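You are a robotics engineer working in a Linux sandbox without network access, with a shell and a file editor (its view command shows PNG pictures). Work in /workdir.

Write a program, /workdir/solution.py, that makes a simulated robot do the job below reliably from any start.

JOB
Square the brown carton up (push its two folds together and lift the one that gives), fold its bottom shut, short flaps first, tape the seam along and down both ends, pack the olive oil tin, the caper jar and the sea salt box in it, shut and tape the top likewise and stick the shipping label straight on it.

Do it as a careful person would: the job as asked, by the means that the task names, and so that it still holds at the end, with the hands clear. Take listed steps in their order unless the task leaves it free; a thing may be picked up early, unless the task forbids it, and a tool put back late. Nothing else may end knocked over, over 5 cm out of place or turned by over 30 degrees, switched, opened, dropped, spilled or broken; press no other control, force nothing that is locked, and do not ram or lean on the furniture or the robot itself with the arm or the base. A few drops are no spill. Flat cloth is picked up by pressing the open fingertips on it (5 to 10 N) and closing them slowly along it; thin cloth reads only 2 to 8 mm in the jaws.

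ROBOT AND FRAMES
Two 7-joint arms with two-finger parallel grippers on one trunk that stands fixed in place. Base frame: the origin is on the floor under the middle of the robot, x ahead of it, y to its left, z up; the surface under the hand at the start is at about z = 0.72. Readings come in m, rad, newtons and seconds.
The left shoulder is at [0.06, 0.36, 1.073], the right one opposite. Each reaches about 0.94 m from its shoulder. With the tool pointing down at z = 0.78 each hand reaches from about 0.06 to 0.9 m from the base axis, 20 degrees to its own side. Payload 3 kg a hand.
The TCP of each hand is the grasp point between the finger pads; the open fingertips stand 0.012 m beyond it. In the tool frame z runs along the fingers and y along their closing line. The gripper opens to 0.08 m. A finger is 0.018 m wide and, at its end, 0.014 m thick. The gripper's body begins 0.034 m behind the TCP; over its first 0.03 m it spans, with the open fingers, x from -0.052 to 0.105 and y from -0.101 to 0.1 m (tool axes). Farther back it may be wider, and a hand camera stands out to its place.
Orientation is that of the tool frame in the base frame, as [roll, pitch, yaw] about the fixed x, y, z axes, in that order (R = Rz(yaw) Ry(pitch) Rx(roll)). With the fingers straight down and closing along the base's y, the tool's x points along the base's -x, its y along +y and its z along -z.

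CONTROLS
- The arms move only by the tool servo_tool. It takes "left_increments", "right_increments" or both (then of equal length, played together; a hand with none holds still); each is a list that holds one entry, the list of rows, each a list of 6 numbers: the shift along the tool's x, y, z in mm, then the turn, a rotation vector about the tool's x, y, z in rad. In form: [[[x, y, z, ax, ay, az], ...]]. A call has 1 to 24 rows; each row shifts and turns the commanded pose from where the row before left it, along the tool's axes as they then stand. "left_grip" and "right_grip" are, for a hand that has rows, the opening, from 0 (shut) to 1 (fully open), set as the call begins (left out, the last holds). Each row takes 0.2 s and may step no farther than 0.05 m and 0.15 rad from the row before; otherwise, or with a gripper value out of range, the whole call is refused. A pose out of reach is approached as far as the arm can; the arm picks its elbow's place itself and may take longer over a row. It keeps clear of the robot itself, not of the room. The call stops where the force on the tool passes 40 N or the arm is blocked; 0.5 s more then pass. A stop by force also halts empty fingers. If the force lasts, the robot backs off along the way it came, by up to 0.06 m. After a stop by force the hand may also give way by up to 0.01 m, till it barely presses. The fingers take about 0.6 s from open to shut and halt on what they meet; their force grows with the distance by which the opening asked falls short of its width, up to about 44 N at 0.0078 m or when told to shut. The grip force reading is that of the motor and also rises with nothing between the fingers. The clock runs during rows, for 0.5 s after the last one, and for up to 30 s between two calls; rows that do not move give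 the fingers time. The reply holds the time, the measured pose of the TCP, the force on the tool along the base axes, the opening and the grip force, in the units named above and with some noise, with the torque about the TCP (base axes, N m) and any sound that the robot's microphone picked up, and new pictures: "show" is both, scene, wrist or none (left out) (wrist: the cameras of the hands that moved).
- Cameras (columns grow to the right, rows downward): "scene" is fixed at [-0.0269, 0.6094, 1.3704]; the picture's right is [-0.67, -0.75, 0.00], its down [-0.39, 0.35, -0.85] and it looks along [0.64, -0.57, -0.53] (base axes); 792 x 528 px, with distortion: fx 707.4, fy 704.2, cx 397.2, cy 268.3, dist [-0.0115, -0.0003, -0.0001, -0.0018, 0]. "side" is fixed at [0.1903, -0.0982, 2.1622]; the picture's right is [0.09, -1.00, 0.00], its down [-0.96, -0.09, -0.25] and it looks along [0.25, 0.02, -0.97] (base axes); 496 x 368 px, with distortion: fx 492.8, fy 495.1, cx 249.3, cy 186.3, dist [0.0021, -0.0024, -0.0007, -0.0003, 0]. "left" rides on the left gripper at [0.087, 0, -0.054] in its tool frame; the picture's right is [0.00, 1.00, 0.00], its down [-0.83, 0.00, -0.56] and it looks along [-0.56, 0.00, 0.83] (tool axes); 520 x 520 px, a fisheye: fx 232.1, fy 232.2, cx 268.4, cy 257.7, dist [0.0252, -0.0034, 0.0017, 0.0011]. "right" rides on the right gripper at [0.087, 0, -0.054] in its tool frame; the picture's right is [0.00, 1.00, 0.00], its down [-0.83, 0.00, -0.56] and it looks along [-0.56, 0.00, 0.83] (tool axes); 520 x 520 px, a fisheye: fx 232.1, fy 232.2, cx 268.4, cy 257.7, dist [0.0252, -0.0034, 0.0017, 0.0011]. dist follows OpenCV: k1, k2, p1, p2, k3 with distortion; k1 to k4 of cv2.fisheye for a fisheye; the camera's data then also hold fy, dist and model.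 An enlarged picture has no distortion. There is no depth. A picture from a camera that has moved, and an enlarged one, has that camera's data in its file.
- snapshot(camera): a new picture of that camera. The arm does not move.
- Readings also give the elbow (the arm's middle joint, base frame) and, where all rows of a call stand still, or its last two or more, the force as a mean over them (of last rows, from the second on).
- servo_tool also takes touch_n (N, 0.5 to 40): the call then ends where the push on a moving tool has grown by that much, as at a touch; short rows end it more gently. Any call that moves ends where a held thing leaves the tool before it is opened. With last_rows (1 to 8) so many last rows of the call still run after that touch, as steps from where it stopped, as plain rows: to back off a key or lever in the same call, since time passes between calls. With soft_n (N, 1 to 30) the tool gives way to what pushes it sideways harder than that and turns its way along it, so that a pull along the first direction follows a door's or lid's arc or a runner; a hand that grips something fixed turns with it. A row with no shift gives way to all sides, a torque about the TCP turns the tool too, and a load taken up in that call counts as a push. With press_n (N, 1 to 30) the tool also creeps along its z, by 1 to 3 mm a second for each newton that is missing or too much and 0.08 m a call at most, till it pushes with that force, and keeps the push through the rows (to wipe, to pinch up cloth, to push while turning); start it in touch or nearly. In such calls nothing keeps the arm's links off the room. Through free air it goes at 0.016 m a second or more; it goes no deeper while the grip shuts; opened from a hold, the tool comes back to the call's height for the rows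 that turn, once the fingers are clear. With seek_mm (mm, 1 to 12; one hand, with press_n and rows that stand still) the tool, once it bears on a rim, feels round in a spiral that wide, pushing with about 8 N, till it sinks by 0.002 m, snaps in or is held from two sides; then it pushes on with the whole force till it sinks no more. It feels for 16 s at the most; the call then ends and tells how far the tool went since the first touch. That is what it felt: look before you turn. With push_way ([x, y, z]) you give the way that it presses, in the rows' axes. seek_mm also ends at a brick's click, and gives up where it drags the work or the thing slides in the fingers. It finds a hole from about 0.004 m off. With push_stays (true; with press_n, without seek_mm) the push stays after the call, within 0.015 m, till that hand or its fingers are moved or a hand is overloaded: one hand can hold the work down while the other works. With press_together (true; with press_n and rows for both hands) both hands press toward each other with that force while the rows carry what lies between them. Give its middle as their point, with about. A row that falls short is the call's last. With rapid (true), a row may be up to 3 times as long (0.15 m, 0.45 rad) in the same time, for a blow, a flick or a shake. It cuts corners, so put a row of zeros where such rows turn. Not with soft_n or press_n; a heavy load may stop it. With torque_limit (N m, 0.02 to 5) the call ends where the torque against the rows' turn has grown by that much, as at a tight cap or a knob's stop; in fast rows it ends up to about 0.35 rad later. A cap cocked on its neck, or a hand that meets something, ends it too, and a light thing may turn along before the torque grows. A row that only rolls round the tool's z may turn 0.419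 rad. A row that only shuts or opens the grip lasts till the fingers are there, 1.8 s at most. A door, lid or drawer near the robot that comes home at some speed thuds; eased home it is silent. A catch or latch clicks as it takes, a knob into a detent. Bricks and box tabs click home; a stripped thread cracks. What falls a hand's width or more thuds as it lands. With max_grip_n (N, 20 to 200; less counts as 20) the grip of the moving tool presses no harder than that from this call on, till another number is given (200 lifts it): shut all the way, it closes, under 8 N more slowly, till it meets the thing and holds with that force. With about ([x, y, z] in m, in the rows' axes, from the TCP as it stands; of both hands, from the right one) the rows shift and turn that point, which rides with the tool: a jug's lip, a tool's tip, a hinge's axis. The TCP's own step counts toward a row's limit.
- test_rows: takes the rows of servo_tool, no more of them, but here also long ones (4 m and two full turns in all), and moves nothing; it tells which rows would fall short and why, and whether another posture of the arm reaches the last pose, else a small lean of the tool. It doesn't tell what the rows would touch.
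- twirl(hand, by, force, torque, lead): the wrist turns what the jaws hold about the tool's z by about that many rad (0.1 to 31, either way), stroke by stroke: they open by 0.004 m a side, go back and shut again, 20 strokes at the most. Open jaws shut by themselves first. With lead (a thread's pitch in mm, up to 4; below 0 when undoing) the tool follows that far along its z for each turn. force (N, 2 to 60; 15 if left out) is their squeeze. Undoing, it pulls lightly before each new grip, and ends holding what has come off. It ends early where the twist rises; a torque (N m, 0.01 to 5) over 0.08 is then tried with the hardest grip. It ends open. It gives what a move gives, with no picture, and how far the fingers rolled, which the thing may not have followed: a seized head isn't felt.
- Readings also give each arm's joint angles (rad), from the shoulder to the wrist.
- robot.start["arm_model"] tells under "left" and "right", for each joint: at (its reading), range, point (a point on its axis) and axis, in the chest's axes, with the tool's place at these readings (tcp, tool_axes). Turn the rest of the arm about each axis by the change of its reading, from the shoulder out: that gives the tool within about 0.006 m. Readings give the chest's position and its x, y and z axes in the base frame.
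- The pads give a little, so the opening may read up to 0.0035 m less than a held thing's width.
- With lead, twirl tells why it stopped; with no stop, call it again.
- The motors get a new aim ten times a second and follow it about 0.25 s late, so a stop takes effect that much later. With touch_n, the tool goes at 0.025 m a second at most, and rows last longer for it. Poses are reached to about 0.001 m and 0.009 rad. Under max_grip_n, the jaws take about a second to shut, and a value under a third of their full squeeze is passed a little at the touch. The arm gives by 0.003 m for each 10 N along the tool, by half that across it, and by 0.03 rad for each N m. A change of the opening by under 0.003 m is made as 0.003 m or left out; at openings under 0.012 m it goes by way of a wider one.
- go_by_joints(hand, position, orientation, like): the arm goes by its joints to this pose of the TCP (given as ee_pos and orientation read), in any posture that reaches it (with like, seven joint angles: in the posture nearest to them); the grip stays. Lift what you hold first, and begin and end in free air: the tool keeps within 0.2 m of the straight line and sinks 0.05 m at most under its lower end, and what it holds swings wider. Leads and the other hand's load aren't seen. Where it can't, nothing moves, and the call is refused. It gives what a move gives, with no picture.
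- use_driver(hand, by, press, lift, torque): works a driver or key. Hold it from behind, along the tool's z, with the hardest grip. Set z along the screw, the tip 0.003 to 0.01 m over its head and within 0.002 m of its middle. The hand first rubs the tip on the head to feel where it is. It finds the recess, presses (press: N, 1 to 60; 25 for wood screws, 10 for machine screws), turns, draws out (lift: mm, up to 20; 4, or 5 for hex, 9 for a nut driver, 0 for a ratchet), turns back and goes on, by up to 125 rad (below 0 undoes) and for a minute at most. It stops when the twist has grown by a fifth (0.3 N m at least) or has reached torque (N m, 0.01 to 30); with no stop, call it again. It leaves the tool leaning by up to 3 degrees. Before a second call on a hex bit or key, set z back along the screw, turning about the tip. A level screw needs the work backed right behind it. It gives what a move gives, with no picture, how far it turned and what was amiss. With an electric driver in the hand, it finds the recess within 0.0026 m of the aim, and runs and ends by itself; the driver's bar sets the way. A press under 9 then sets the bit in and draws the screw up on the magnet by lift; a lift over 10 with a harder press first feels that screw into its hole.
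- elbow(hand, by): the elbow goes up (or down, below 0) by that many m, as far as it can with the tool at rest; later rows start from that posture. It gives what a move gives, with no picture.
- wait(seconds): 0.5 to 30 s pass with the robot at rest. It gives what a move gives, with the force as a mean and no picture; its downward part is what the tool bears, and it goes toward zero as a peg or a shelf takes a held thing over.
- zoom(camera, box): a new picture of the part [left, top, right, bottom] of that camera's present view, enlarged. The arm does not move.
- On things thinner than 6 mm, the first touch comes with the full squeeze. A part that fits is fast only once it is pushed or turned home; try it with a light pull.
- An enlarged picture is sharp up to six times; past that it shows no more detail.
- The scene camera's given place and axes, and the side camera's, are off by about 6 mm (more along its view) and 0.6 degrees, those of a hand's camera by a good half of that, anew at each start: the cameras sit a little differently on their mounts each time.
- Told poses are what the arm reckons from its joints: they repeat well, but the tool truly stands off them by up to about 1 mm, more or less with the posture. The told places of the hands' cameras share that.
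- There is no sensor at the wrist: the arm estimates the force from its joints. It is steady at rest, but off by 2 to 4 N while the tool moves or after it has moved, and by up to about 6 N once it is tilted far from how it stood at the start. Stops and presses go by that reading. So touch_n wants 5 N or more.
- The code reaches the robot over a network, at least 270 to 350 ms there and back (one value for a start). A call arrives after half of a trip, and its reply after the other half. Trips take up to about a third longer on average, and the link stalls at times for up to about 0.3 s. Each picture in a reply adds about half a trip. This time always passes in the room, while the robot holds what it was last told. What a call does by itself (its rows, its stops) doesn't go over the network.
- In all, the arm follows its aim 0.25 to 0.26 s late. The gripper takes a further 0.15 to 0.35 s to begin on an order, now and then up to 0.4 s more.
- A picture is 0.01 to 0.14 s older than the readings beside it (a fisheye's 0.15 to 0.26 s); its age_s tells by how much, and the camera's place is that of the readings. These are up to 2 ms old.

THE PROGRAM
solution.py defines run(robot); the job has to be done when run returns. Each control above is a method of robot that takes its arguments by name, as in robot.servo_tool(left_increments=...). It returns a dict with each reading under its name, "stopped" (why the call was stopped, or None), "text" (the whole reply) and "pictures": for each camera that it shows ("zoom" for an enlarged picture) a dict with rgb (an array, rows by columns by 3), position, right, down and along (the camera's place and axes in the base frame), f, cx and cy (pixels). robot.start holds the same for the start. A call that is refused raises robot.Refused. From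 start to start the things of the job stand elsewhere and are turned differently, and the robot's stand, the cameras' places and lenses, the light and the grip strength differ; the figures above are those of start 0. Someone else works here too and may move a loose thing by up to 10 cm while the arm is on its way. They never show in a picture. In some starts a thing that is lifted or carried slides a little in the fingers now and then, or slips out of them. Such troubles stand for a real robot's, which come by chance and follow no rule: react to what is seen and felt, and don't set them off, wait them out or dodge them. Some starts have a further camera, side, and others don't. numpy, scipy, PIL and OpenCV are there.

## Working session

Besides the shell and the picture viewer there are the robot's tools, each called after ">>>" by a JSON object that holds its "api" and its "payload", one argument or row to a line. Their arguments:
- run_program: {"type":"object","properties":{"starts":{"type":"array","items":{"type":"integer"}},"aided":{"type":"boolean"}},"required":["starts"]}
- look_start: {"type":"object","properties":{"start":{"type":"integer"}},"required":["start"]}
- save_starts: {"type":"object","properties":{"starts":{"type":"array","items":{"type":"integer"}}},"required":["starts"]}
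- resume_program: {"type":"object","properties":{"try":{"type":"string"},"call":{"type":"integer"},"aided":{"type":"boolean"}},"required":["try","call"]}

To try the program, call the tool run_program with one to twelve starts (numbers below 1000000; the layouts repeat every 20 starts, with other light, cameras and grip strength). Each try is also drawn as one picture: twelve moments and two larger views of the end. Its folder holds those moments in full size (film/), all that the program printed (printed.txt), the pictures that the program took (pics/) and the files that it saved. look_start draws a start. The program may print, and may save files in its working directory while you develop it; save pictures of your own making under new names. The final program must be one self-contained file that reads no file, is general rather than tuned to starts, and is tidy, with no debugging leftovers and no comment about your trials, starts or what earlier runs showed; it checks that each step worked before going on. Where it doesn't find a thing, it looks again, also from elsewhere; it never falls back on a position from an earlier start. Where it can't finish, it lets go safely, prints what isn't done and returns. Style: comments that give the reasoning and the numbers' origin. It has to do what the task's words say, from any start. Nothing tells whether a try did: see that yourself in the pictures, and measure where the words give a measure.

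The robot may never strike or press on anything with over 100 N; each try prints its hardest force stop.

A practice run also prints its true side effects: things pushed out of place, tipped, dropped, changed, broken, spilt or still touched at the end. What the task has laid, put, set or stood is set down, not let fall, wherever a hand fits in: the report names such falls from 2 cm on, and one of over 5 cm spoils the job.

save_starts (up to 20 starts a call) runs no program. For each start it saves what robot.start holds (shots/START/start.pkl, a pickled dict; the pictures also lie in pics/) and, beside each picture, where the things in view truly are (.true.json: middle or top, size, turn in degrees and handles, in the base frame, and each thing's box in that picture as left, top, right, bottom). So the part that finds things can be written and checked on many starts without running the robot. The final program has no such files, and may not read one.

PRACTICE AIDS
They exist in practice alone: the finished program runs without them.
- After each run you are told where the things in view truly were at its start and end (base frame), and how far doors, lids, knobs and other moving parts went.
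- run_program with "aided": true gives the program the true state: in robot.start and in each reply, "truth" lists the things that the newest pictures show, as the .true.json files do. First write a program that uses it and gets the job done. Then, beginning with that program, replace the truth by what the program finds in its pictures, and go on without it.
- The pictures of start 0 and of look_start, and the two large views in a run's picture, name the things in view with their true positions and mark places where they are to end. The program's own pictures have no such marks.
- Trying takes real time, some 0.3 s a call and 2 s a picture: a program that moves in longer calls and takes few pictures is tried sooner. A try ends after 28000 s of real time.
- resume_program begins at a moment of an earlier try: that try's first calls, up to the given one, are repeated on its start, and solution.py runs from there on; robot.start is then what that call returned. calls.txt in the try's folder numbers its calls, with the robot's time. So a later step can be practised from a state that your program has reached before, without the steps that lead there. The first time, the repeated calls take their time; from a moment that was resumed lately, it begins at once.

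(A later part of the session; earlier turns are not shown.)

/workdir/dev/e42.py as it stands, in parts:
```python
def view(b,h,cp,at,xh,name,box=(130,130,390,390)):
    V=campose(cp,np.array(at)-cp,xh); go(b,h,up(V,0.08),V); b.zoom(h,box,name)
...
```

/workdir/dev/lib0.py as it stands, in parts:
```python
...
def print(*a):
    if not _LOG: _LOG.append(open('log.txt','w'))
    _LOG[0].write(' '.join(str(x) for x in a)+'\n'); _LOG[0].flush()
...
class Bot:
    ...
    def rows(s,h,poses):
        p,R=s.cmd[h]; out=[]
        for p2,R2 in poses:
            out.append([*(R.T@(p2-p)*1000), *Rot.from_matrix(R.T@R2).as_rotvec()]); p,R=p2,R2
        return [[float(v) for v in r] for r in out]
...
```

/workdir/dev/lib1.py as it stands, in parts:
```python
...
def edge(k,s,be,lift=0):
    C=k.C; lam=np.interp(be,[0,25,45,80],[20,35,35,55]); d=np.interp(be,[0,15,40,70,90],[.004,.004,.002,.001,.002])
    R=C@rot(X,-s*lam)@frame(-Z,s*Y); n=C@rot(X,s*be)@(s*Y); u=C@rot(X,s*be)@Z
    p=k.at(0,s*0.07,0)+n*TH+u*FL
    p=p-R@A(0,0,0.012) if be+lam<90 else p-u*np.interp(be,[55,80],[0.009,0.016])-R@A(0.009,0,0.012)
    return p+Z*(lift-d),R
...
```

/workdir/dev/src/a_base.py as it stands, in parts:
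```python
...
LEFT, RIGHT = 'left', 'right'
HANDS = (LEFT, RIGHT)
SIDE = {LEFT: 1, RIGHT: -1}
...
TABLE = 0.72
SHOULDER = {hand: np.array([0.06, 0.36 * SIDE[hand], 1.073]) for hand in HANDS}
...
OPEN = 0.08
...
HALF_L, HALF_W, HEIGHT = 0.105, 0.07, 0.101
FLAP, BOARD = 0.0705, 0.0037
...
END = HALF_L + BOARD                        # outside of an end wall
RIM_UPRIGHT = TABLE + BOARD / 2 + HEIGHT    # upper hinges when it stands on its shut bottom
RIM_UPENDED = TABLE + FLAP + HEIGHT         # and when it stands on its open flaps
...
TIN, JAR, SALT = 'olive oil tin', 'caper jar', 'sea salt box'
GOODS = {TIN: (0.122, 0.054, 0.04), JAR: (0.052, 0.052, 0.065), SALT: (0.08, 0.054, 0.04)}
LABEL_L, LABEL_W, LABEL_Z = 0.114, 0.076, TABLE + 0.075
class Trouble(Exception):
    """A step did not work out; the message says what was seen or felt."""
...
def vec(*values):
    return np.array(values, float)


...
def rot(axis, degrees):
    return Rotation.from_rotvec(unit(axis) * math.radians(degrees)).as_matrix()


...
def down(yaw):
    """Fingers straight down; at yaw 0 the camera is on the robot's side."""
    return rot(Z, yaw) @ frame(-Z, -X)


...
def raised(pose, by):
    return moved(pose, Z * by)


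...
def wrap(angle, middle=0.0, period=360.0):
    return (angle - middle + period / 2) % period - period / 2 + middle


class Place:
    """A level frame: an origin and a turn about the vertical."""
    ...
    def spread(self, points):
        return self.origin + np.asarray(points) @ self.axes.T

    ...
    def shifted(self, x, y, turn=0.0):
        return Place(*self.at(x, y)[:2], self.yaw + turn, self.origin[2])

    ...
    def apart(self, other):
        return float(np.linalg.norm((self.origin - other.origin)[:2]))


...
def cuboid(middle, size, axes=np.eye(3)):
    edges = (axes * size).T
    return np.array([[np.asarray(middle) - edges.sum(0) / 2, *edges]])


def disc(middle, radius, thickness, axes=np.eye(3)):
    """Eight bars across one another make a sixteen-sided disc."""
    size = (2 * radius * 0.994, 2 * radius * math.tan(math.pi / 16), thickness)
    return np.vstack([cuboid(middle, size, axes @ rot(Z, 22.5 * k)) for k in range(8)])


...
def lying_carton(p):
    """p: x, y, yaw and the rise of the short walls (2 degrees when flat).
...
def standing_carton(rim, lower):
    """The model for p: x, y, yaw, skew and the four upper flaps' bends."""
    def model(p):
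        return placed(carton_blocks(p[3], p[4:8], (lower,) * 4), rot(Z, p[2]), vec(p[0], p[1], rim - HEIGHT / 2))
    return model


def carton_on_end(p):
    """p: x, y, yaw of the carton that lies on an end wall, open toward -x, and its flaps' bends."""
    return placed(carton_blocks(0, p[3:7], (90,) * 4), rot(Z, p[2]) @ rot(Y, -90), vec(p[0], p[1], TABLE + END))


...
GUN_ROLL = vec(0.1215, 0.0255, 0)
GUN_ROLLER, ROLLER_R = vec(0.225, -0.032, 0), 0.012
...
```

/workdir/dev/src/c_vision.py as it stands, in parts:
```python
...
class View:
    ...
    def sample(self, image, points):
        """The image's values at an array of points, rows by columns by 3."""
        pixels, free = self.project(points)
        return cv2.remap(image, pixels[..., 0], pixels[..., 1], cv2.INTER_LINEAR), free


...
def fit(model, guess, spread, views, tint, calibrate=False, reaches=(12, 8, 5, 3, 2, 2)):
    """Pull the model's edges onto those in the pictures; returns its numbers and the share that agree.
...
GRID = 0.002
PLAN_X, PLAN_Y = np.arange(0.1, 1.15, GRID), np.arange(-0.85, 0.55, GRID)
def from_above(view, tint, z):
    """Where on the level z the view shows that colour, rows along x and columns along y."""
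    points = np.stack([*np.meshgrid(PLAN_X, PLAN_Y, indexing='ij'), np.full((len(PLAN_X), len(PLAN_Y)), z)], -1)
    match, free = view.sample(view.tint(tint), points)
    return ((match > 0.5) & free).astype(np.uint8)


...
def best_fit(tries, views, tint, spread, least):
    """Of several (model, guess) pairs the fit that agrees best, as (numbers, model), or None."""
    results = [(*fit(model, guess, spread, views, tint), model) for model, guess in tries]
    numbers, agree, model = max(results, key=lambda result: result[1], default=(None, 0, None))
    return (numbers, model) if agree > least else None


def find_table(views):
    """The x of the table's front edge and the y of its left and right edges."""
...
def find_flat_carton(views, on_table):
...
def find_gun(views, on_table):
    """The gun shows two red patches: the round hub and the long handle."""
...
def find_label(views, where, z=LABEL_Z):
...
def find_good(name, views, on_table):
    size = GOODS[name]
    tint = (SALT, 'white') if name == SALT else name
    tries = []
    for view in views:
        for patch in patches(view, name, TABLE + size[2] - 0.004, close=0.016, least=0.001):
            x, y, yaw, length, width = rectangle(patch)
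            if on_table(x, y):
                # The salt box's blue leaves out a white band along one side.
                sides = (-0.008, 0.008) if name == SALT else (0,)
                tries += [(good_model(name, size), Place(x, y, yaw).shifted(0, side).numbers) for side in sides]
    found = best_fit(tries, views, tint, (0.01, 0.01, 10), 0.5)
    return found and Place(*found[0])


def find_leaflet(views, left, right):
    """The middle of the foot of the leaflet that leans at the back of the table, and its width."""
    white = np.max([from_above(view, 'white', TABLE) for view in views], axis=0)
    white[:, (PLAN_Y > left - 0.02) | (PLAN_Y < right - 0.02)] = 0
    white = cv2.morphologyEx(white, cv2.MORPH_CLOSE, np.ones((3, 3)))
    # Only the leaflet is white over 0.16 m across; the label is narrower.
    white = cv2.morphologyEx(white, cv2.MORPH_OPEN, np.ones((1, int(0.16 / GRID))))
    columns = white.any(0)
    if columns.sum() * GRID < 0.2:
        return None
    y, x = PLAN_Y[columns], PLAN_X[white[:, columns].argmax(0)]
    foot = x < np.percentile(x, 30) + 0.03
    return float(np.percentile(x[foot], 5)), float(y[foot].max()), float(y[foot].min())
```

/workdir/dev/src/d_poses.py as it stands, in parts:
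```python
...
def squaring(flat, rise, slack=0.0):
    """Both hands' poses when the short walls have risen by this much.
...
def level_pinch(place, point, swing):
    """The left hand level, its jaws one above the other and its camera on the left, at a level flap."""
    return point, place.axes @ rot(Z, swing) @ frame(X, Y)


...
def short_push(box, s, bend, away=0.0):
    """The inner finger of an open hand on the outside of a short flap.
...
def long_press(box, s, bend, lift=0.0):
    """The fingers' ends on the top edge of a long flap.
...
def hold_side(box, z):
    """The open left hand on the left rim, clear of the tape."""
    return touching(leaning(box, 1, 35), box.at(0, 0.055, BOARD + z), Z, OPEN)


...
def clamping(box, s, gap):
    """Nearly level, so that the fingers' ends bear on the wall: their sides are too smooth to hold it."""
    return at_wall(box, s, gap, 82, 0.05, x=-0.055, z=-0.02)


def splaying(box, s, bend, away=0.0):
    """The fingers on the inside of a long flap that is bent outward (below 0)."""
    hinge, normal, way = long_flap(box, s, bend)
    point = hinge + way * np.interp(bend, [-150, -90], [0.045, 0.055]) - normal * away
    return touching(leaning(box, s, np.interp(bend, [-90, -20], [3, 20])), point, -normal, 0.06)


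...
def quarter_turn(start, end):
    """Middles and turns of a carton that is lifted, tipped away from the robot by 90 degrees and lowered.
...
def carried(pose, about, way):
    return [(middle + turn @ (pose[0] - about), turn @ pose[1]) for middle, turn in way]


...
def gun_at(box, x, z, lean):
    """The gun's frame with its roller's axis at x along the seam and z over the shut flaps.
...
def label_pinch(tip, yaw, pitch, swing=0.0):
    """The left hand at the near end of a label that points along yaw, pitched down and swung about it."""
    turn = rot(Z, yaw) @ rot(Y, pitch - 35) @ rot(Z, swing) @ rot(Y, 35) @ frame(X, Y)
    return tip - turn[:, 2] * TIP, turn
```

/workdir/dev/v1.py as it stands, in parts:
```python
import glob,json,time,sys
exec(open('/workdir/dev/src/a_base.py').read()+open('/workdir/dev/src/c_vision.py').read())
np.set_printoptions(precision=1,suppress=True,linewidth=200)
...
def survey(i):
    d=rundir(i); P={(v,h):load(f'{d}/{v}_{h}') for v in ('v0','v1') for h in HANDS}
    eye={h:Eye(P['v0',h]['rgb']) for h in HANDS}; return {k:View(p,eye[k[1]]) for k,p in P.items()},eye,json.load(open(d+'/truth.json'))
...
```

```bash
cd /workdir/dev; cat ../runs/055_start5/log.txt | cut -c1-190 | grep -v "^   \[\] " | head -120; grep -o "heard.*" -r ../runs/055_start5/log.txt | sort | uniq -c
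```

```text
   [loc] C(526,-250,772) yaw-140.0 tilt90 kbf=90.2 ktf=-79.2 kw=92.8 ftf=-76.7 lbf=89.9 lw=87.2 rbf=89.9 rw=87.2 
[ 0.4775 -0.197   0.823 ] 40.0
#5 grip l p(460,130,756) e(-0,-1,-1) a0.2 F(0.5,-0.3,0.5) o53.8
#6 lift l p(460,131,786) e(-0,0,-1) a0.3 F(-0.1,-0.3,-2.3) o53.8
   [over] C(526,-250,772) yaw-140.0 tilt90 kbf=90.2 ktf=-79.2 kw=92.8 fbf=90.2 ftf=-76.7 lw=87.2 rbf=89.9 rw=87.2 
#12 in l p(472,-201,834) e(-1,0,0) a0.3 F(0.9,-0.4,-1.5) o53.8
#13 down l p(472,-200,794) e(-1,1,0) a0.3 F(0.5,-1.0,0.1) o53.8
#14 open l p(472,-200,794) e(-1,1,0) a0.3 F(0.1,-1.7,2.5) o59.8
   [packed] C(527,-249,772) yaw-141.0 tilt90 kbf=90.0 ktf=-79.0 kw=92.8 fbf=90.1 ftf=-76.6 ltf=-0.7 lw=87.2 rbf=89.8 rw=87.2 
[('olive oil tin', [0.499, -0.18, 0.747], -142.0, 3), ('caper jar', [0.596, 0.136, 0.753], -19.0, 0), ('sea salt box', [0.755, 0.088, 0.74], -99.0, 0)]
#20 grip l p(597,140,783) e(0,0,1) a0.2 F(0.8,-1.3,0.5) o48.6
#21 lift l p(596,139,813) e(-0,0,1) a0.3 F(1.7,-0.9,-1.7) o48.6
   [over] C(527,-249,772) yaw-141.0 tilt90 kbf=90.0 ktf=-79.0 kw=92.8 fbf=90.1 ftf=-76.6 ltf=-0.7 lw=87.2 rbf=89.8 rw=87.2 
#26 in l p(425,-241,841) e(0,1,0) a0.2 F(1.2,-0.6,-1.8) o48.6
#27 down l p(425,-240,801) e(-0,1,1) a0.3 F(1.5,-1.0,-1.2) o48.6
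#28 open l p(424,-241,801) e(-0,0,1) a0.3 F(1.2,-0.4,0.4) o57.9
   [packed] C(526,-250,772) yaw-141.0 tilt90 kbf=90.0 ktf=-79.0 kw=92.8 fbf=90.1 ftf=-76.5 ltf=-0.7 lw=87.2 rbf=89.8 rtf=-1.4 rw=87.2 
[('olive oil tin', [0.498, -0.181, 0.747], -142.0, 3), ('caper jar', [0.42, -0.244, 0.76], -59.0, 0), ('sea salt box', [0.755, 0.088, 0.74], -99.0, 0)]
#34 grip l p(752,76,752) e(-1,-0,0) a0.0 F(0.2,0.6,-0.3) o53.1
#35 lift l p(752,76,782) e(-1,-1,0) a0.0 F(1.3,-1.1,-2.3) o53.1
   [over] C(526,-250,772) yaw-141.0 tilt90 kbf=90.0 ktf=-79.0 kw=92.8 fbf=90.1 ftf=-76.5 ltf=-0.7 lw=87.2 rbf=89.8 rtf=-1.4 rw=87.2 
#40 in l p(475,-198,841) e(-1,0,-0) a0.1 F(-1.2,-0.2,-1.4) o53.1
#41 down l p(475,-198,801) e(-1,-0,-0) a0.1 F(-0.5,-0.7,-1.9) o53.1
#42 open l p(475,-198,801) e(-1,-0,-0) a0.4 F(-0.1,0.2,0.2) o60.2
   [packed] C(526,-250,772) yaw-141.0 tilt90 kbf=90.0 ktf=-79.0 kw=92.8 fbf=90.1 ftf=-76.5 ltf=-1.0 lw=87.2 rbf=89.8 rtf=-1.4 rw=87.2 
[('olive oil tin', [0.498, -0.181, 0.747], -142.0, 3), ('caper jar', [0.42, -0.244, 0.76], -59.0, 0), ('sea salt box', [0.484, -0.191, 0.786], -140.0, 3)]
   [loc] C(526,-250,772) yaw-141.0 tilt90 kbf=90.0 ktf=-79.0 kw=92.8 fbf=90.1 ftf=-76.5 ltf=-1.0 lw=87.2 rbf=89.8 rtf=-1.4 rw=87.2 
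[ 0.478  -0.1965  0.823 ] 39.0
#52 raise l p(396,-95,868) e(-1,1,0) a0.3 F(3.4,-1.6,-0.6) o60.2
#52 raise r p(561,-298,867) e(1,-0,-0) a0.1 F(1.7,-1.5,2.4) o60.2
#55 raise l p(422,-128,892) e(-1,1,-0) a0.3 F(0.9,-1.0,0.7) o60.2
#55 raise r p(534,-264,892) e(1,-0,0) a0.2 F(0.4,0.2,4.2) o60.2
#58 raise24 l p(439,-149,891) e(-1,1,0) a0.3 F(0.6,0.1,2.0) o60.2
#58 raise24 r p(517,-244,891) e(1,-0,1) a0.2 F(1.8,-2.3,2.6) o60.2
   [rest] C(526,-251,772) yaw-141.0 tilt90 kbf=90.0 ktf=-2.5 kw=92.8 fbf=90.0 ltf=-1.0 lw=87.2 rbf=89.7 rtf=-1.4 rw=87.2 
   [loc] C(526,-251,772) yaw-141.0 tilt90 kbf=90.0 ktf=-2.5 kw=92.8 fbf=90.0 ltf=-1.0 lw=87.2 rbf=89.7 rtf=-1.4 rw=87.2 
[ 0.4785 -0.197   0.823 ] 39.0
#71 short l p(409,-226,883) e(-2,-0,2) a0.3 F(-1.9,-1.9,3.7) o0.0
#74 short l p(422,-216,823) e(-1,-0,2) a0.4 F(-0.2,-2.8,3.7) o0.0
   [rest] C(526,-251,772) yaw-141.0 tilt90 kbf=90.0 ktf=-2.6 kw=92.8 fbf=90.0 ltf=-1.0 lw=87.2 rbf=89.7 rtf=60.4 rw=87.2 
#81 short l p(521,-137,883) e(0,-0,2) a0.4 F(3.0,-1.8,5.2) o0.0
#83 short l p(508,-147,831) e(-1,-1,1) a0.4 F(0.3,-2.4,3.6) o0.0
   [rest] C(526,-251,772) yaw-141.0 tilt90 kbf=90.0 ktf=-2.6 kw=92.8 fbf=90.0 ltf=50.4 lw=87.2 rbf=89.7 rtf=58.1 rw=87.2 
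   [loc] C(526,-251,772) yaw-141.0 tilt90 ktf=-2.6 kw=92.8 fbf=90.0 ltf=50.4 lw=87.2 rbf=89.7 rtf=58.1 rw=87.2 
[ 0.478 -0.197  0.823] 39.0
#92 hold l p(456,-176,831) e(-3,-2,1) a0.5 F(-3.4,-3.6,3.5) o79.7
#96 B38 r p(502,-226,889) e(1,-0,1) a0.3 F(0.3,-2.6,1.8) o60.2
#101 A38 l p(455,-168,889) e(-0,1,1) a0.4 F(0.4,-0.2,3.9) o60.2
#103 shut l p(464,-181,838) e(-2,0,1) a0.2 F(1.6,-1.7,7.2) o59.8
#103 shut r p(492,-212,838) e(1,0,1) a0.2 F(-0.9,0.5,8.0) o60.2
#104 slid r p(534,-193,838) e(1,0,1) a0.3 F(-0.2,-1.3,8.9) o60.2
   [one] C(522,-255,772) yaw-140.0 tilt90 ktf=28.0 kw=90.7 fbf=90.0 ftf=90.0 ltf=89.7 lw=89.3 rbf=89.7 rtf=89.7 rw=89.3 
#109 holdboth l p(434,-221,839) e(-5,-0,6) a0.2 F(-10.4,-0.3,17.6) o79.7
   [loc] C(526,-256,772) yaw-140.0 tilt90 ktf=90.3 kw=90.7 fbf=90.0 ftf=90.3 ltf=90.0 lw=89.3 rbf=89.7 rtf=90.0 rw=89.3 
[ 0.479 -0.202  0.823] 40.0
#117 gun r p(510,-501,752) e(1,-0,1) a0.0 F(0.1,-0.3,1.3) o22.1
#120 work r p(640,-200,1114) e(1,0,0) a0.6 F(-0.4,-1.7,-1.7) o22.1
#121 work r p(669,-45,1001) e(0,1,0) a0.5 F(0.1,-1.3,-3.3) o22.1
#123 on r p(650,-62,951) e(2,1,0) a1.5 F(5.1,2.6,-2.6) o22.4
    123 ['heard: rip']
    124 ['heard: rip, rip, rip']
#125 top r p(568,-130,1012) e(0,0,0) a1.0 F(2.1,0.6,6.4) o22.1
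    125 ['heard: rip']
#131 side l p(438,-154,840) e(-1,1,6) a0.3 F(-1.1,-0.1,16.2) o79.7
    132 ['heard: rip, rip, rip']
#133 edge r p(356,-309,1012) e(1,-0,1) a0.7 F(1.5,-0.6,4.9) o22.1
    133 ['heard: rip, rip']
#135 round r p(290,-365,959) e(2,-0,-1) a0.2 F(0.6,-0.5,-2.5) o22.1
#136 in r p(296,-359,956) e(0,-1,-1) a1.4 F(-3.0,-5.4,-2.0) o22.1
    136 ['heard: rip']
#137 leg r p(298,-358,915) e(0,-1,-1) a1.2 F(-1.8,-4.1,-2.0) o22.1
    137 ['heard: rip, rip, snap, rip']
[-0.892  0.414  0.44   2.442  0.389  1.806 -0.59 ]
#138 cut44 r p(312,-347,929) e(1,-1,-1) a0.7 F(-3.4,-2.2,-2.1) o22.1
#139 cut40 r p(320,-340,936) e(1,-2,-1) a1.1 F(-2.4,-3.3,-0.3) o22.1
    139 ['heard: snap']
#140 off r p(303,-354,936) e(1,-0,-1) a0.3 F(0.4,1.1,-3.0) o22.1
   [off] C(526,-256,772) yaw-140.0 tilt90 ktf=90.3 kw=90.7 fbf=90.0 ftf=90.3 ltf=90.0 lw=89.3 rbf=89.7 rtf=90.0 rw=89.3 
#145 joints l p(450,150,1150) e(-0,-0,-0) a0.3 F(1.3,-0.9,-0.7) o79.7
#148 gun down r p(511,-501,753) e(2,-1,2) a0.7 F(-1.4,-1.3,0.1) o22.1
   [end] C(526,-256,772) yaw-140.0 tilt90 ktf=90.3 fbf=90.0 ftf=90.3 ltf=90.0 rbf=89.7 rtf=90.0 rw=89.3 
      3 heard: rip']
      1 heard: rip, rip']
      2 heard: rip, rip, rip']
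      1 heard: rip, rip, snap, rip']
      1 heard: snap']
```

```bash
cd /workdir/dev/src; cat > b_arms.py <<'EOF'

# ---------------------------------------------------------------- the arms

# Elbow up and every joint in the middle of its range. The arms pick their own
# postures and drift toward their limits, so they return to this between steps.
EASY_POSTURE = {LEFT: (0.5, 0, 0, 2, 0, 1.1, 0), RIGHT: (0, 0, 0, 2, 0, 1.1, 0)}
EASY_YAW = {LEFT: -80, RIGHT: 60}           # the middle of each wrist's range over the table
CLEAR = 1.1                                 # a TCP this high clears everything on the table
FAST, SLOW, CREEP = 0.045, 0.014, 0.004     # m a row; a hard thing met at SLOW takes some 60 N


def lean_of(turn):
    """The shortest turn that takes fingers pointing down to where these point."""
    axis = np.cross(-Z, turn[:, 2])
    sine = np.linalg.norm(axis)
    return axis * (math.atan2(sine, -turn[2, 2]) / sine if sine > 1e-9 else 0)


def yaw_of(hand, turn):
    level = Rotation.from_rotvec(-lean_of(turn)).as_matrix() @ turn @ down(0).T
    return wrap(math.degrees(math.atan2(level[1, 0], level[0, 0])), EASY_YAW[hand])


def route(hand, start, end):
    """Poses from start to end that turn the wrist the way round that its joint allows."""
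    yaws, leans = [yaw_of(hand, pose[1]) for pose in (start, end)], [lean_of(pose[1]) for pose in (start, end)]
    count = int((abs(yaws[1] - yaws[0]) + math.degrees(np.linalg.norm(leans[1] - leans[0]))) / 7.5) + 1
    return [(start[0] + (end[0] - start[0]) * k,
             Rotation.from_rotvec(leans[0] + (leans[1] - leans[0]) * k).as_matrix()
             @ down(yaws[0] + (yaws[1] - yaws[0]) * k)) for k in np.linspace(0, 1, count + 1)[1:]]


def within_reach(hand, pose):
    """The wrist lies 0.207 m behind the TCP and 0.088 m to the side, and at most 0.719 m from the shoulder."""
    flange = pose[0] - pose[1][:, 2] * 0.207 - SHOULDER[hand]
    along = flange @ pose[1][:, 2]
    stretch = math.hypot(along, math.sqrt(max(flange @ flange - along ** 2, 0)) - 0.088)
    bearing = math.degrees(math.atan2(flange[1], flange[0]))
    # The last joint turns 164 degrees either way from a hand yawed by 45 degrees.
    return stretch < 0.7 and abs(yaw_of(hand, pose[1]) - bearing + 45 * SIDE[hand]) < 155


class Arms:
    """Moves the hands through poses of the base frame and keeps the last readings."""

    def __init__(self, robot):
        self.robot, self.reading, self.heard = robot, {}, ''
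        self.call('wait', seconds=0.5)
        self.aim = {hand: self.pose(hand) for hand in HANDS}

    def call(self, control, **arguments):
        try:
            reply = getattr(self.robot, control)(**arguments)
        except self.robot.Refused as refusal:
            raise Trouble(f'{control} was refused: {refusal}') from None
        self.reading.update(reply)
        self.heard += ''.join(line for line in reply['text'].splitlines() if line.startswith('heard'))
        return reply

    def pose(self, hand):
        return (np.array(self.reading[hand + '_ee_pos']),
                Rotation.from_euler('xyz', self.reading[hand + '_orientation']).as_matrix())

    def opening(self, hand):
        return self.reading[hand + '_opening']

    def force(self, hand):
        return np.array(self.reading[hand + '_contact_force'])

    def move(self, step=FAST, turn=0.14, grip=None, rest=0, show=None, **options):
        """Take left and/or right through a pose or a list of poses, in straight lines and in step.

        step and turn limit a row, grip is the opening of the moving hands and rest adds still rows.
        """
        ways = {hand: options.pop(hand) for hand in HANDS if hand in options}
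        ways = {hand: [self.aim[hand], *(way if isinstance(way, list) else [way])] for hand, way in ways.items()}
        legs = max(len(way) for way in ways.values())
        paths = {hand: [] for hand in ways}
        for leg in range(1, legs):
            spans = {}
            for hand, way in ways.items():
                start, end = way[min(leg - 1, len(way) - 1)], way[min(leg, len(way) - 1)]
                spans[hand] = start, end[0] - start[0], Rotation.from_matrix(start[1].T @ end[1]).as_rotvec()
            count = max(1, *(math.ceil(max(np.linalg.norm(shift) / step, np.linalg.norm(twist) / turn) - 1e-6)
                             for _, shift, twist in spans.values()))
            for hand, (start, shift, twist) in spans.items():
                paths[hand] += [(start[0] + shift * k, start[1] @ Rotation.from_rotvec(twist * k).as_matrix())
                                for k in np.arange(1, count + 1) / count]
        paths = {hand: path + path[-1:] * rest for hand, path in paths.items()}
        total = max(len(path) for path in paths.values())
        for first in range(0, total, 24):
            arguments = dict(options, show=show if show and first + 24 >= total else 'none')
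            for hand, path in paths.items():
                part = path[first:first + 24]
                arguments[hand + '_increments'] = [[
                    [*map(float, a[1].T @ (b[0] - a[0]) * 1000), *map(float, Rotation.from_matrix(a[1].T @ b[1]).as_rotvec())]
                    for a, b in zip([self.aim[hand], *part], part)]]
                if grip is not None:
                    arguments[hand + '_grip'] = min(1.0, grip / OPEN)
            reply = self.call('servo_tool', **arguments)
            short = 'out of reach' in reply['text']
            for hand, path in paths.items():
                # After a stop or a row that fell short the robot goes on from where it is.
                self.aim[hand] = self.pose(hand) if reply['stopped'] or short else path[first:first + 24][-1]
            if short or (reply['stopped'] and 'touch_n' not in options):
                raise Trouble(reply['stopped'] or 'a pose was out of reach')
            if reply['stopped']:
                break
        return reply

    def go(self, **options):
        """Like move, for long ways through free air."""
        for hand in HANDS:
            if hand in options:
                poses = options[hand] if isinstance(options[hand], list) else [options[hand]]
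                options[hand] = [p for a, b in zip([self.aim[hand], *poses], poses) for p in route(hand, a, b)]
        return self.move(**options)

    def grip(self, hand, opening, **options):
        """Four still rows cover the fingers' delay and their travel."""
        self.move(grip=opening, rest=3, **{hand: self.aim[hand]}, **options)
        return self.opening(hand)

    def rise(self, *hands):
        low = {hand: raised(self.aim[hand], CLEAR - self.aim[hand][0][2]) for hand in hands
               if self.aim[hand][0][2] < CLEAR - 0.02}
        if low:
            self.move(**low)

    def ease(self, hand, pose):
        """Go to a high pose in an easy posture."""
        self.rise(hand)
        self.call('go_by_joints', hand=hand, position=[*map(float, pose[0])], like=[*EASY_POSTURE[hand]],
                  orientation=[*map(float, Rotation.from_matrix(pose[1]).as_euler('xyz'))])
        self.aim[hand] = self.pose(hand)

    def park(self, hand):
        """Out of the other arm's way."""
        self.ease(hand, (vec(0.45, 0.25, CLEAR), down(-60)) if hand == LEFT else (vec(0.45, -0.65, CLEAR), down(20)))

EOF
cat > e_room.py <<'EOF'

# ---------------------------------------------------------------- room to work

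def dots(blocks, spacing=0.015):
    """Points all over the surfaces of these blocks."""
    points = []
    for corner, *edges in blocks:
        ticks = [np.linspace(0, 1, int(np.linalg.norm(edge) / spacing) + 2) for edge in edges]
        grid = np.stack(np.meshgrid(*ticks), -1).reshape(-1, 3)
        points.append(corner + grid[(grid % 1 == 0).any(1)] @ edges)
    return np.vstack(points)


# In tool axes, from the robot's description and its pictures: the body, the
# plug opposite the camera, the camera, and the wrist behind them.
HAND = dots(np.vstack([cuboid((0, 0, -0.044), (0.05, 0.202, 0.02)), cuboid((0, 0, -0.08), (0.064, 0.202, 0.045)),
                       cuboid((-0.04, 0, -0.075), (0.024, 0.04, 0.05)), cuboid((0.0875, 0, -0.054), (0.035, 0.036, 0.036))]))
WRIST = dots(cuboid((0, 0, -0.19), (0.1, 0.1, 0.17)), 0.03)
FINGER = dots(np.vstack([cuboid((0, 0.007, 0), (0.018, 0.014, 0.024)), cuboid((0, 0.013, -0.025), (0.021, 0.026, 0.018))]))
GUN_BODY = np.vstack([cuboid((0, 0, 0), (0.13, 0.022, 0.032)), disc(GUN_ROLL, 0.055, 0.058),
                      cuboid((0.2, -0.015, 0), (0.09, 0.04, 0.058), rot(Z, -30))])


def hand_dots(poses, opening=OPEN):
    finger = FINGER + Y * opening / 2
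    local = np.vstack([HAND, WRIST, finger, finger * (1, -1, 1)])
    return np.vstack([position + local @ turn.T for position, turn in poses])


def thinned(*clouds):
    """One point for each cube of 8 mm, and only those lower than the leaflet's top, the highest thing there."""
    points = np.vstack(clouds)
    points = points[points[:, 2] < TABLE + 0.28]
    return points[np.unique(np.round(points / 0.008), axis=0, return_index=True)[1]]


def prism(place, x, y, top, corners=4):
    """An upright solid as the rows (normal, offset) of its faces; x and y are half its sides."""
    faces = [(*Z, top)]
    for k in range(corners):
        normal = rot(Z, place.yaw + 360 * k / corners) @ X
        faces.append((*normal, normal @ place.origin + (y if k % 2 else x)))
    return np.array(faces)


def good_solid(name, place):
    length, width, height = GOODS[name]
    if name == TIN:                             # its spout stands out by 12 mm at +x
        return prism(place.shifted(0.006, 0), length / 2 + 0.006, width / 2, TABLE + height)
    return prism(place, length / 2, width / 2, TABLE + height, 8 if name == JAR else 4)


def gap(points, solid):
    return float((points @ solid[:, :3].T - solid[:, 3]).max(1).min()) if len(points) else 1.0


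class Room:
    """Where the things on the table stand, and how near a set of points comes to them."""

    def __init__(self, front, left, right):
        self.front, self.left, self.right = front, left, right
        self.goods, self.gun, self.label, self.leaflet = {}, None, None, None

    def on_table(self, x, y, margin=0.0):
        return self.front + margin < x < self.front + 0.7 - margin and self.right + margin < y < self.left - margin

    def solids(self):
        slope = vec(-0.8, 0, 0.6)               # the leaflet leans back by 37 degrees
        foot, left, right = self.leaflet
        return {
            'leaflet': np.array([(*slope, slope @ vec(foot, 0, TABLE)), (*Y, left), (*-Y, -right), (*Z, TABLE + 0.265)]),
            # The feeder, with the label that juts out of it.
            'feeder': prism(self.label.shifted(0.0275, 0), 0.0595, 0.06, LABEL_Z),
            'label': np.vstack([prism(self.label, LABEL_L / 2, LABEL_W / 2, LABEL_Z), (*-Z, 0.003 - LABEL_Z)]),
            'roll': prism(self.gun.shifted(*GUN_ROLL[:2]), 0.055, 0.055, TABLE + 0.058, 8),
            'handle': prism(self.gun, 0.065, 0.012, TABLE + 0.046),
            'nose': prism(self.gun.shifted(0.2, -0.015, -30), 0.045, 0.02, TABLE + 0.058),
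            # The next table: pots and a cruet up to 0.1 m tall, from 0.05 m beyond the edge.
            'next table': np.array([(*-Y, -self.left - 0.045), (*Z, TABLE + 0.1)]),
            **{name: good_solid(name, place) for name, place in self.goods.items()}}

    @staticmethod
    def gaps(points, solids):
        low = points[points[:, 2] < TABLE + 0.13]
        return {name: gap(points if name == 'leaflet' else low, solid) for name, solid in solids.items()}

    def choose(self, options, skip=(), extra=None, price=None):
        """The best of (cost, choice, points) options, where points is a function; returns (choice, goods in its way).

        Coming within 20 mm of a thing costs more the nearer it is, and 4 mm is
        too near. With a price, goods may be in the way at that cost each.
        """
        solids = {name: solid for name, solid in {**self.solids(), **(extra or {})}.items() if name not in skip}
        best = 50.0, None, []
        for cost, choice, points in sorted(options, key=lambda option: option[0]):
            if cost >= best[0]:
                break
            blocking = []
            for name, room in self.gaps(points(), solids).items():
                nearness = (max(0.02 - room, 0) / 0.008) ** 2 + 100 * (room < 0.004)
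                if price is not None and name in GOODS and nearness > price:
                    nearness, blocking = price, blocking + [name]
                cost += nearness
            if cost < best[0]:
                best = cost, choice, blocking
        return best[1:]


def around(place, reach, step=0.01):
    ticks = np.arange(-reach, reach + 1e-6, step)
    return [(place.origin[0] + x, place.origin[1] + y) for x in ticks for y in ticks]


def between(a, b, count):
    return [Place(*(a.numbers + (b.numbers - a.numbers) * k), a.origin[2]) for k in np.linspace(0, 1, count)]


def sweep(cloud, *places):
    return lambda: np.vstack([place.level(0).spread(cloud) for place in places])


def carton_dots(rim, lower, skew=0, long=0):
    return dots(standing_carton(rim, lower)(vec(0, 0, 0, skew, 0, long, 0, long)), 0.02)


def taping_way(box):
    """The gun's frames where it reaches farthest out."""
    r = ROLLER_R
    return [gun_at(box, *spot) for spot in ((END + r + 0.012, -0.03, -25), (END + 0.03, 0.02, -25), (END, r, -25),
                                            (-END - r, -0.052, 54), (-END - 0.03, -0.052, 40))]


class Clouds:
    """All that the carton, the hands and the gun pass through in each step, about a place at the origin."""

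    def __init__(self):
        here = Place(0, 0, 0)
        upended, upright = here.level(RIM_UPENDED), here.level(RIM_UPRIGHT)
        self.flat = thinned(dots(lying_carton(vec(0, 0, 0, 2)), 0.02))
        self.squaring = thinned(
            self.flat, dots(lying_carton(vec(0, -SQUARE_DRIFT, 0, 60)), 0.02),
            hand_dots([pose for rise, slack in ((2, 0.021), (14, 0), (25, 0), (35, 0), (48, 0), (62, 0.02))
                       for pose in squaring(here, rise, slack)], 0.05),
            hand_dots([level_pinch(here, vec(x, -SQUARE_DRIFT - 0.07, TABLE + 0.125), 0) for x in (-0.1, -0.15)], 0.04))
        self.upended = thinned(carton_dots(RIM_UPENDED, 0))
        self.skewed = thinned(self.upended, carton_dots(RIM_UPENDED, 0, skew=32),
                              hand_dots([short_push(upended, s, bend) for s in (1, -1) for bend in (0, 150)]))
        gun = dots(GUN_BODY, 0.02)
        taping = [np.vstack([origin + gun @ axes.T for origin, axes in taping_way(box)]
                            + [hand_dots([hold_side(box, -0.008), long_press(box, 1, 90), long_press(box, -1, 90)])])
                  for box in (upended, upright)]
        self.bottom = thinned(self.upended, taping[0])
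        self.top = thinned(taping[1], *(carton_dots(RIM_UPRIGHT, 90, long=bend) for bend in (-90, -115, -140)),
                           hand_dots([splaying(upright, s, -140) for s in (1, -1)], 0.06))
        clamps = [clamping(upended, s, room) for s in (1, -1) for room in (0, 0.03)]
        middle = upended.level(RIM_UPENDED - HEIGHT / 2)
        self.clamping = thinned(self.upended, hand_dots(clamps, 0.05))
        self.on_end = thinned(dots(carton_on_end(np.zeros(7)), 0.02), hand_dots(
            [carried(pose, middle.origin, quarter_turn(middle, here.level(TABLE + END)))[-1] for pose in clamps], 0.05))
        self.shut = thinned(dots(cuboid((0, 0, TABLE + 0.053), (2 * END, 0.148, 0.106)), 0.02))


def taping_places(room):
    """(cost, place) where the right arm can roll the gun over the carton and down both ends.

    By the arm's model that takes 0.42 to 0.5 m from its shoulder: nearer, the
    gun's handle meets the arm, farther, the arm is stretched. The seam has to
    point somewhat left of the line from the shoulder, the more so the nearer.
    """
    for distance, bearing in itertools.product(np.arange(0.42, 0.501, 0.01), np.arange(4, 42, 1.5)):
        x, y, _ = SHOULDER[RIGHT] + rot(Z, bearing) @ X * distance
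        overhang = room.front + 0.1 - x         # the roller presses 0.085 m before the middle
        if overhang < 0.01:
            cost = ((distance - 0.455) / 0.025) ** 2 + ((bearing - 21) / 14) ** 2 + (max(overhang + 0.02, 0) / 0.02) ** 2
            yield cost, Place(x, y, 25 + 0.7 * bearing - 130 * (distance - 0.44))


def plan_squaring(room, clouds, flat, price=None):
    """Where to slide the flat carton so that both hands fit at its folds."""
    def sliding(place):
        # At the start it may lie nearer to a thing than is otherwise allowed.
        return np.vstack([sweep(clouds.squaring, place)(), sweep(clouds.flat * (0.97, 0.97, 1), *between(flat, place, 4)[1:])()])

    options = []
    for (x, y), turn in itertools.product(around(flat, 0.15, 0.015), (0, -12, 12, -24, 24, -36, 36)):
        place = Place(x, y, flat.yaw + turn)
        under = [place.at(-HEIGHT / 2, side) for side in (HALF_L, -HALF_L - 2 * HALF_W)]
        if all(room.on_table(*point[:2]) for point in under) and x > 0.39 and abs(place.yaw) < 36:
            way = place.apart(flat) + abs(turn) * 0.004
            cost = (way > 0.001) * 0.6 + way / 0.08 + (max(0.44 - x, 0) / 0.04) ** 2 + (place.yaw / 30) ** 2
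            options.append((cost, place, lambda place=place: sliding(place)))
    return room.choose(options, price=price)


def plan_bottom(room, clouds, price=None):
    """Where to tape the bottom; from there the carton is also turned on the spot to yaw 0."""
    def turning(place):
        return np.vstack([sweep(clouds.bottom, place)(),
                          sweep(clouds.upended, *between(place, Place(*place.origin[:2], 0), 4)[1:])()])
    return room.choose([(cost, place, lambda place=place: turning(place)) for cost, place in taping_places(room)], price=price)


def plan_short_flaps(room, clouds, station, price=None):
    """Near the station, with the seam across the robot so that each hand has one end."""
    def shifting(place):
        return np.vstack([sweep(clouds.skewed, place)(), sweep(clouds.upended, *between(place, station, 5)[1:-1])()])
    places = [Place(x, y, yaw) for x, y in around(station, 0.08, 0.02) for yaw in (70, 80, 90) if x > room.front + 0.1]
    return room.choose([((place.apart(station) / 0.06) ** 2 + abs(place.yaw - 80) / 30, place,
                         lambda place=place: shifting(place)) for place in places], price=price)


def plan_clamping(room, clouds, station, price=None):
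    """The smooth fingers can turn the carton and push it across its seam, but not along it."""
    places = [Place(*station.origin[:2], yaw).shifted(0, aside)
              for yaw in (0, -10, 10) for aside in np.arange(-0.1, 0.121, 0.01)]
    return room.choose([(place.apart(station) / 0.08 + abs(place.yaw) / 15, place, sweep(clouds.clamping, place))
                        for place in places], price=price)


def plan_on_end(room, clouds, near, price=None):
    places = [Place(x, y, yaw) for x, y in around(near, 0.12, 0.015) for yaw in (-10, 0) if x > max(room.front + 0.06, 0.42)]
    return room.choose([((place.apart(near) / 0.1) ** 2 + (max(0.5 - place.origin[0], 0) / 0.08) ** 2 + abs(place.yaw + 10) / 40,
                         place, sweep(clouds.on_end, place)) for place in places], price=price)


def label_way(label, swing):
    """The hand's way to the label's near end, 20 mm in and 12 mm over it, and back with the label."""
    def at(x, z):
        return label_pinch(label.at(x - LABEL_L / 2 + 0.02, 0, z + 0.012), label.yaw, 35, swing)
    return [at(-0.04, 0.03), at(-0.04, -0.006), at(-0.004, -0.006), at(0, 0)], [
        at(-0.01, 0.004), at(-0.03, 0.015), at(-0.06, 0.04), at(-0.08, 0.13)]


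def carton_solid(box, half_width, top):
    return prism(box, END, half_width, top)


def plan_label(room, box):
    """How far to swing the hand so that it passes the shut carton on its way to the label; None if it can't."""
    options = [(abs(swing) / 20, swing, lambda swing=swing: hand_dots(sum(label_way(room.label, swing), []), 0.04))
               for swing in (0, -15, 15, -30, 30, -45, 45)]
    return room.choose(options, skip=('label', 'feeder', *GOODS),
                       extra={'carton': carton_solid(box, HALF_W + BOARD, RIM_UPRIGHT + BOARD)})[0]


def plan_top(room, clouds, price=None):
    """Where to pack and tape the top, leaving a way to the label."""
    options = []
    for cost, place in taping_places(room):
        swing = plan_label(room, place)
        options.append((cost + (10 if swing is None else abs(swing) / 20), place, sweep(clouds.top, place)))
    return room.choose(options, price=price)

EOF
python3 - <<'EOF'
import re
s=open('c_vision.py').read()
a=s.index('def find_leaflet')
s=s[:a]+'''def find_leaflet(view, room):
    """The x of the foot of the leaflet that leans at the back of the table, and the y of its two ends."""
    white = from_above(view, 'white', TABLE)
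    white[:, (PLAN_Y > room.left - 0.02) | (PLAN_Y < room.right - 0.02)] = 0
    white[PLAN_X < room.front + 0.2] = 0
    white = cv2.morphologyEx(white, cv2.MORPH_CLOSE, np.ones((3, 3)))
    # Only the leaflet is white over 0.16 m across; the label is narrower.
    white = cv2.morphologyEx(white, cv2.MORPH_OPEN, np.ones((1, int(0.16 / GRID))))
    columns = white.any(0)
    if columns.sum() * GRID < 0.2:
        return None
    y, x = PLAN_Y[columns], PLAN_X[white[:, columns].argmax(0)]
    foot = x < np.percentile(x, 30) + 0.03
    # It is 0.42 m wide; the feeder may hide its left end.
    return float(np.percentile(x[foot], 5)), float(max(y[foot].max(), y[foot].min() + 0.42)), float(y[foot].min())

'''
s=s.replace('''    found = best_fit(tries, views, tint, (0.01, 0.01, 10), 0.5)
    return found and Place(*found[0])
''','''    found = best_fit(tries, views, tint, (0.01, 0.01, 10), 0.35)
    place = found and Place(*found[0])
    if place and name == TIN:
        # Its x is to point to the brass spout.
        ends = np.array([[place.at(s * x, 0, 0.025) for x in (0.066, 0.068, 0.07)] for s in (1, -1)])
        colours = np.sum([view.sample(view.rgb, ends)[0] for view in views], axis=(0, 2)) + 1
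        place = place.shifted(0, 0, 180 * np.argmax(colours[:, 0] / colours[:, 2]))
    return place
''')
open('c_vision.py','w').write(s)
EOF
cat > ../p1.py <<'EOF'
from v1 import *
exec(''.join(open(f'/workdir/dev/src/{n}.py').read() for n in ('b_arms','d_poses','e_room')))
def room_of(i):
    V,eye,T=survey(i); v0=[V['v0',h] for h in HANDS]; room=Room(*find_table(v0)); on=room.on_table
    c=find_flat_carton(v0[:1],on) or find_flat_carton(v0[1:],on)
    p,a=fit(lying_carton,vec(*c.numbers,2),(0.02,0.02,5,0.1),list(V.values()),'card',True)
    room.gun=find_gun(v0,on); room.label=find_label(v0,on); room.leaflet=find_leaflet(v0[1],room)
    for n in GOODS: room.goods[n]=find_good(n,v0[:1],on)
    return room,Place(*p[:3]),T
def fp(r):
    p,b=r; return ('(%.2f %.2f %3.0f)'%tuple(p.numbers) if p else '(   None    )')+''.join(n[-3] for n in b).ljust(2)
if __name__=='__main__':
  t0=time.time(); cl=Clouds(); print(time.time()-t0,{k:len(v) for k,v in vars(cl).items()})
  for i in range(20):
    room,flat,T=room_of(i); t0=time.time(); pr=2.0
    sq=plan_squaring(room,cl,flat,pr); b=plan_bottom(room,cl,pr); s=f'{i:2d} lf%.2f %.2f %.2f'%room.leaflet+' tin%4.0f '%wrap(room.goods[TIN].yaw-T[TIN]['yaw'])+fp((flat,[]))+'sq'+fp(sq)+'bot'+fp(b)
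    if b[0]:
        c=plan_clamping(room,cl,b[0],pr); s+='sh'+fp(plan_short_flaps(room,cl,b[0],pr))+'cl'+fp(c)+'end'+fp(plan_on_end(room,cl,c[0] or b[0],pr))
    t=plan_top(room,cl,pr); print(s+'top'+fp(t),t[0] and plan_label(room,t[0]),'%.1fs'%(time.time()-t0))
EOF
cd ..; python3 p1.py
```

```text
0.03670167922973633 {'flat': 900, 'squaring': 9146, 'upended': 884, 'skewed': 4082, 'bottom': 4236, 'top': 6250, 'clamping': 3770, 'on_end': 3646, 'shut': 406}
 0 lf0.84 -0.02 -0.45 tin   1 (0.50 -0.02  29)  sq(0.49 0.05  29)t bot(0.48 -0.19  39)  sh(0.46 -0.19  80)  cl(0.48 -0.15   0)  end(0.49 -0.15 -10)  top(0.47 -0.15  41)   0 6.6s
 1 lf0.83 -0.11 -0.54 tin  -1 (0.52 -0.13 -12)  sq(0.46 -0.09 -12)t bot(0.48 -0.20  38)  sh(0.48 -0.20  80)  cl(0.48 -0.20   0)  end(0.50 -0.20 -10)  top(0.51 -0.26  32)   -15 7.4s
 2 lf0.86 -0.01 -0.44 tin   4 (0.53 -0.03  18)  sq(0.48 -0.06  -6)  bot(0.50 -0.23  34)  sh(0.50 -0.21  80)  cl(0.50 -0.23   0)  end(0.50 -0.23 -10)  top(0.50 -0.21  34)   0 2.2s
 3 lf0.84 -0.17 -0.60 tin  -0 (0.48 -0.21  27)  sq(0.47 -0.19  -9)j bot(0.48 -0.20  38)  sh(0.48 -0.20  80)  cl(0.48 -0.25   0)  end(0.50 -0.25 -10)  top(0.51 -0.29  28)   0 8.1s
 4 lf0.79 -0.00 -0.43 tin   1 (0.55 -0.03  -5)  sq(0.43 -0.03  -5)t bot(0.48 -0.20  38)  sh(0.48 -0.20  80)  cl(0.48 -0.16   0)  end(0.50 -0.16 -10)  top(0.48 -0.19  39)   0 13.4s
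 5 lf0.84 -0.12 -0.55 tin   1 (0.52 -0.13   0)  sq(0.47 -0.11 -12)  bot(0.48 -0.20  38)  sh(0.48 -0.20  80)  cl(0.48 -0.20   0)  end(0.48 -0.19 -10)  top(0.50 -0.26  33)   0 2.7s
 6 lf0.84 -0.01 -0.44 tin   5 (0.47 -0.03  -0)  sq(0.41 0.01  -0)t bot(0.49 -0.20  37)  sh(0.45 -0.20  80)  cl(0.49 -0.16   0)  end(0.49 -0.16 -10)  top(0.46 -0.16  42)   0 7.4s
 7 lf0.79 -0.15 -0.58 tin  -3 (0.42 -0.16  -5)  sq(0.42 -0.11  -5)t bot(0.48 -0.20  38)  sh(0.48 -0.20  80)  cl(0.48 -0.20   0)  end(0.47 -0.20   0)  top(0.48 -0.20  38)   0 5.3s
 8 lf0.67 -0.12 -0.54 tin-180 (0.48 -0.05  -8)  sq(0.42 -0.05 -20)j bot(0.48 -0.20  38)  sh(0.46 -0.14  80)  cl(0.48 -0.20 -10)  end(0.47 -0.17 -10)  top(0.43 -0.11  47)   -15 11.6s
 9 lf0.79 -0.22 -0.65 tin  -1 (0.47 -0.22  -0)  sq(0.43 -0.21 -12)j bot(0.48 -0.20  38)  sh(0.50 -0.20  80)  cl(0.48 -0.30   0)  end(0.50 -0.30 -10)  top(0.52 -0.33  25)   0 10.9s
10 lf0.72 -0.04 -0.47 tin   7 (0.37 -0.02  -7)  sq(0.40 0.04  -7)tbbot(0.45 -0.15  45)  sh(0.41 -0.13  70)  cl(0.45 -0.15 -10)  end(0.45 -0.14   0)  top(0.40 -0.11  54)   None 8.7s
11 lf0.77 -0.16 -0.58 tin  -2 (0.54 -0.20   9)  sq(0.40 -0.14   9)t bot(0.48 -0.20  38)  sh(0.48 -0.20  80)  cl(0.48 -0.20   0)  end(0.50 -0.20 -10)  top(0.48 -0.20  38)   0 16.1s
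12 lf0.71 -0.05 -0.47 tin  -1 (0.41 -0.11 -15)  sq(0.41 -0.03 -15)t bot(0.48 -0.20  38)  sh(0.46 -0.18  80)  cl(0.48 -0.20   0)  end(0.47 -0.25   0)  top(0.48 -0.19  39)   0 8.3s
13 lf0.82 -0.07 -0.50 tin   0 (0.46 -0.09  14)  sq(0.45 -0.10 -10)b bot(0.48 -0.20  38)  sh(0.48 -0.20  80)  cl(0.48 -0.20   0)  end(0.50 -0.20 -10)  top(0.48 -0.24  36)   -15 8.7s
14 lf0.67 -0.13 -0.56 tin   1 (0.49 -0.12   0)  sq(0.47 -0.06 -12)t bot(0.48 -0.20  38)  sh(0.48 -0.20  80)  cl(0.48 -0.20   0)  end(0.48 -0.22 -10)  top(0.50 -0.22  35)   -15 11.6s
15 lf0.88 -0.11 -0.53 tin   3 (0.55 -0.06 -15)  sq(0.52 -0.10 -15)  bot(0.52 -0.24  31)  sh(0.52 -0.24  80)  cl(0.52 -0.22   0)  end(0.52 -0.22 -10)  top(0.50 -0.13  37)   45 1.3s
16 lf0.78 -0.20 -0.63 tin  -2 (0.45 -0.23   4)  sq(0.42 -0.26  -8)t bot(0.49 -0.22  36)  sh(0.49 -0.24  80)  cl(0.49 -0.22   0)  end(0.47 -0.33 -10)  top(0.51 -0.28  29)   0 7.3s
17 lf0.78 -0.21 -0.67 tin  -1 (0.49 -0.20 -33)  sq(0.49 -0.17 -33)jbbot(0.48 -0.20  38)  sh(0.48 -0.20  80)  cl(0.48 -0.20   0)  end(0.54 -0.23 -10)  top(0.50 -0.27  32)   0 7.0s
18 lf0.70 -0.11 -0.54 tin   1 (0.42 -0.13  -2)  sq(0.40 -0.11 -14)t bot(0.48 -0.20  38)  sh(0.48 -0.20  80)  cl(0.48 -0.20   0)  end(0.48 -0.20   0)  top(0.48 -0.24  36)   0 7.5s
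19 lf0.89 -0.12 -0.55 tin   2 (0.55 -0.13   2)  sq(0.47 -0.08   2)t bot(0.51 -0.23  32)  sh(0.51 -0.23  80)  cl(0.51 -0.23   0)  end(0.50 -0.23 -10)  top(0.52 -0.24  31)   0 4.9s
```

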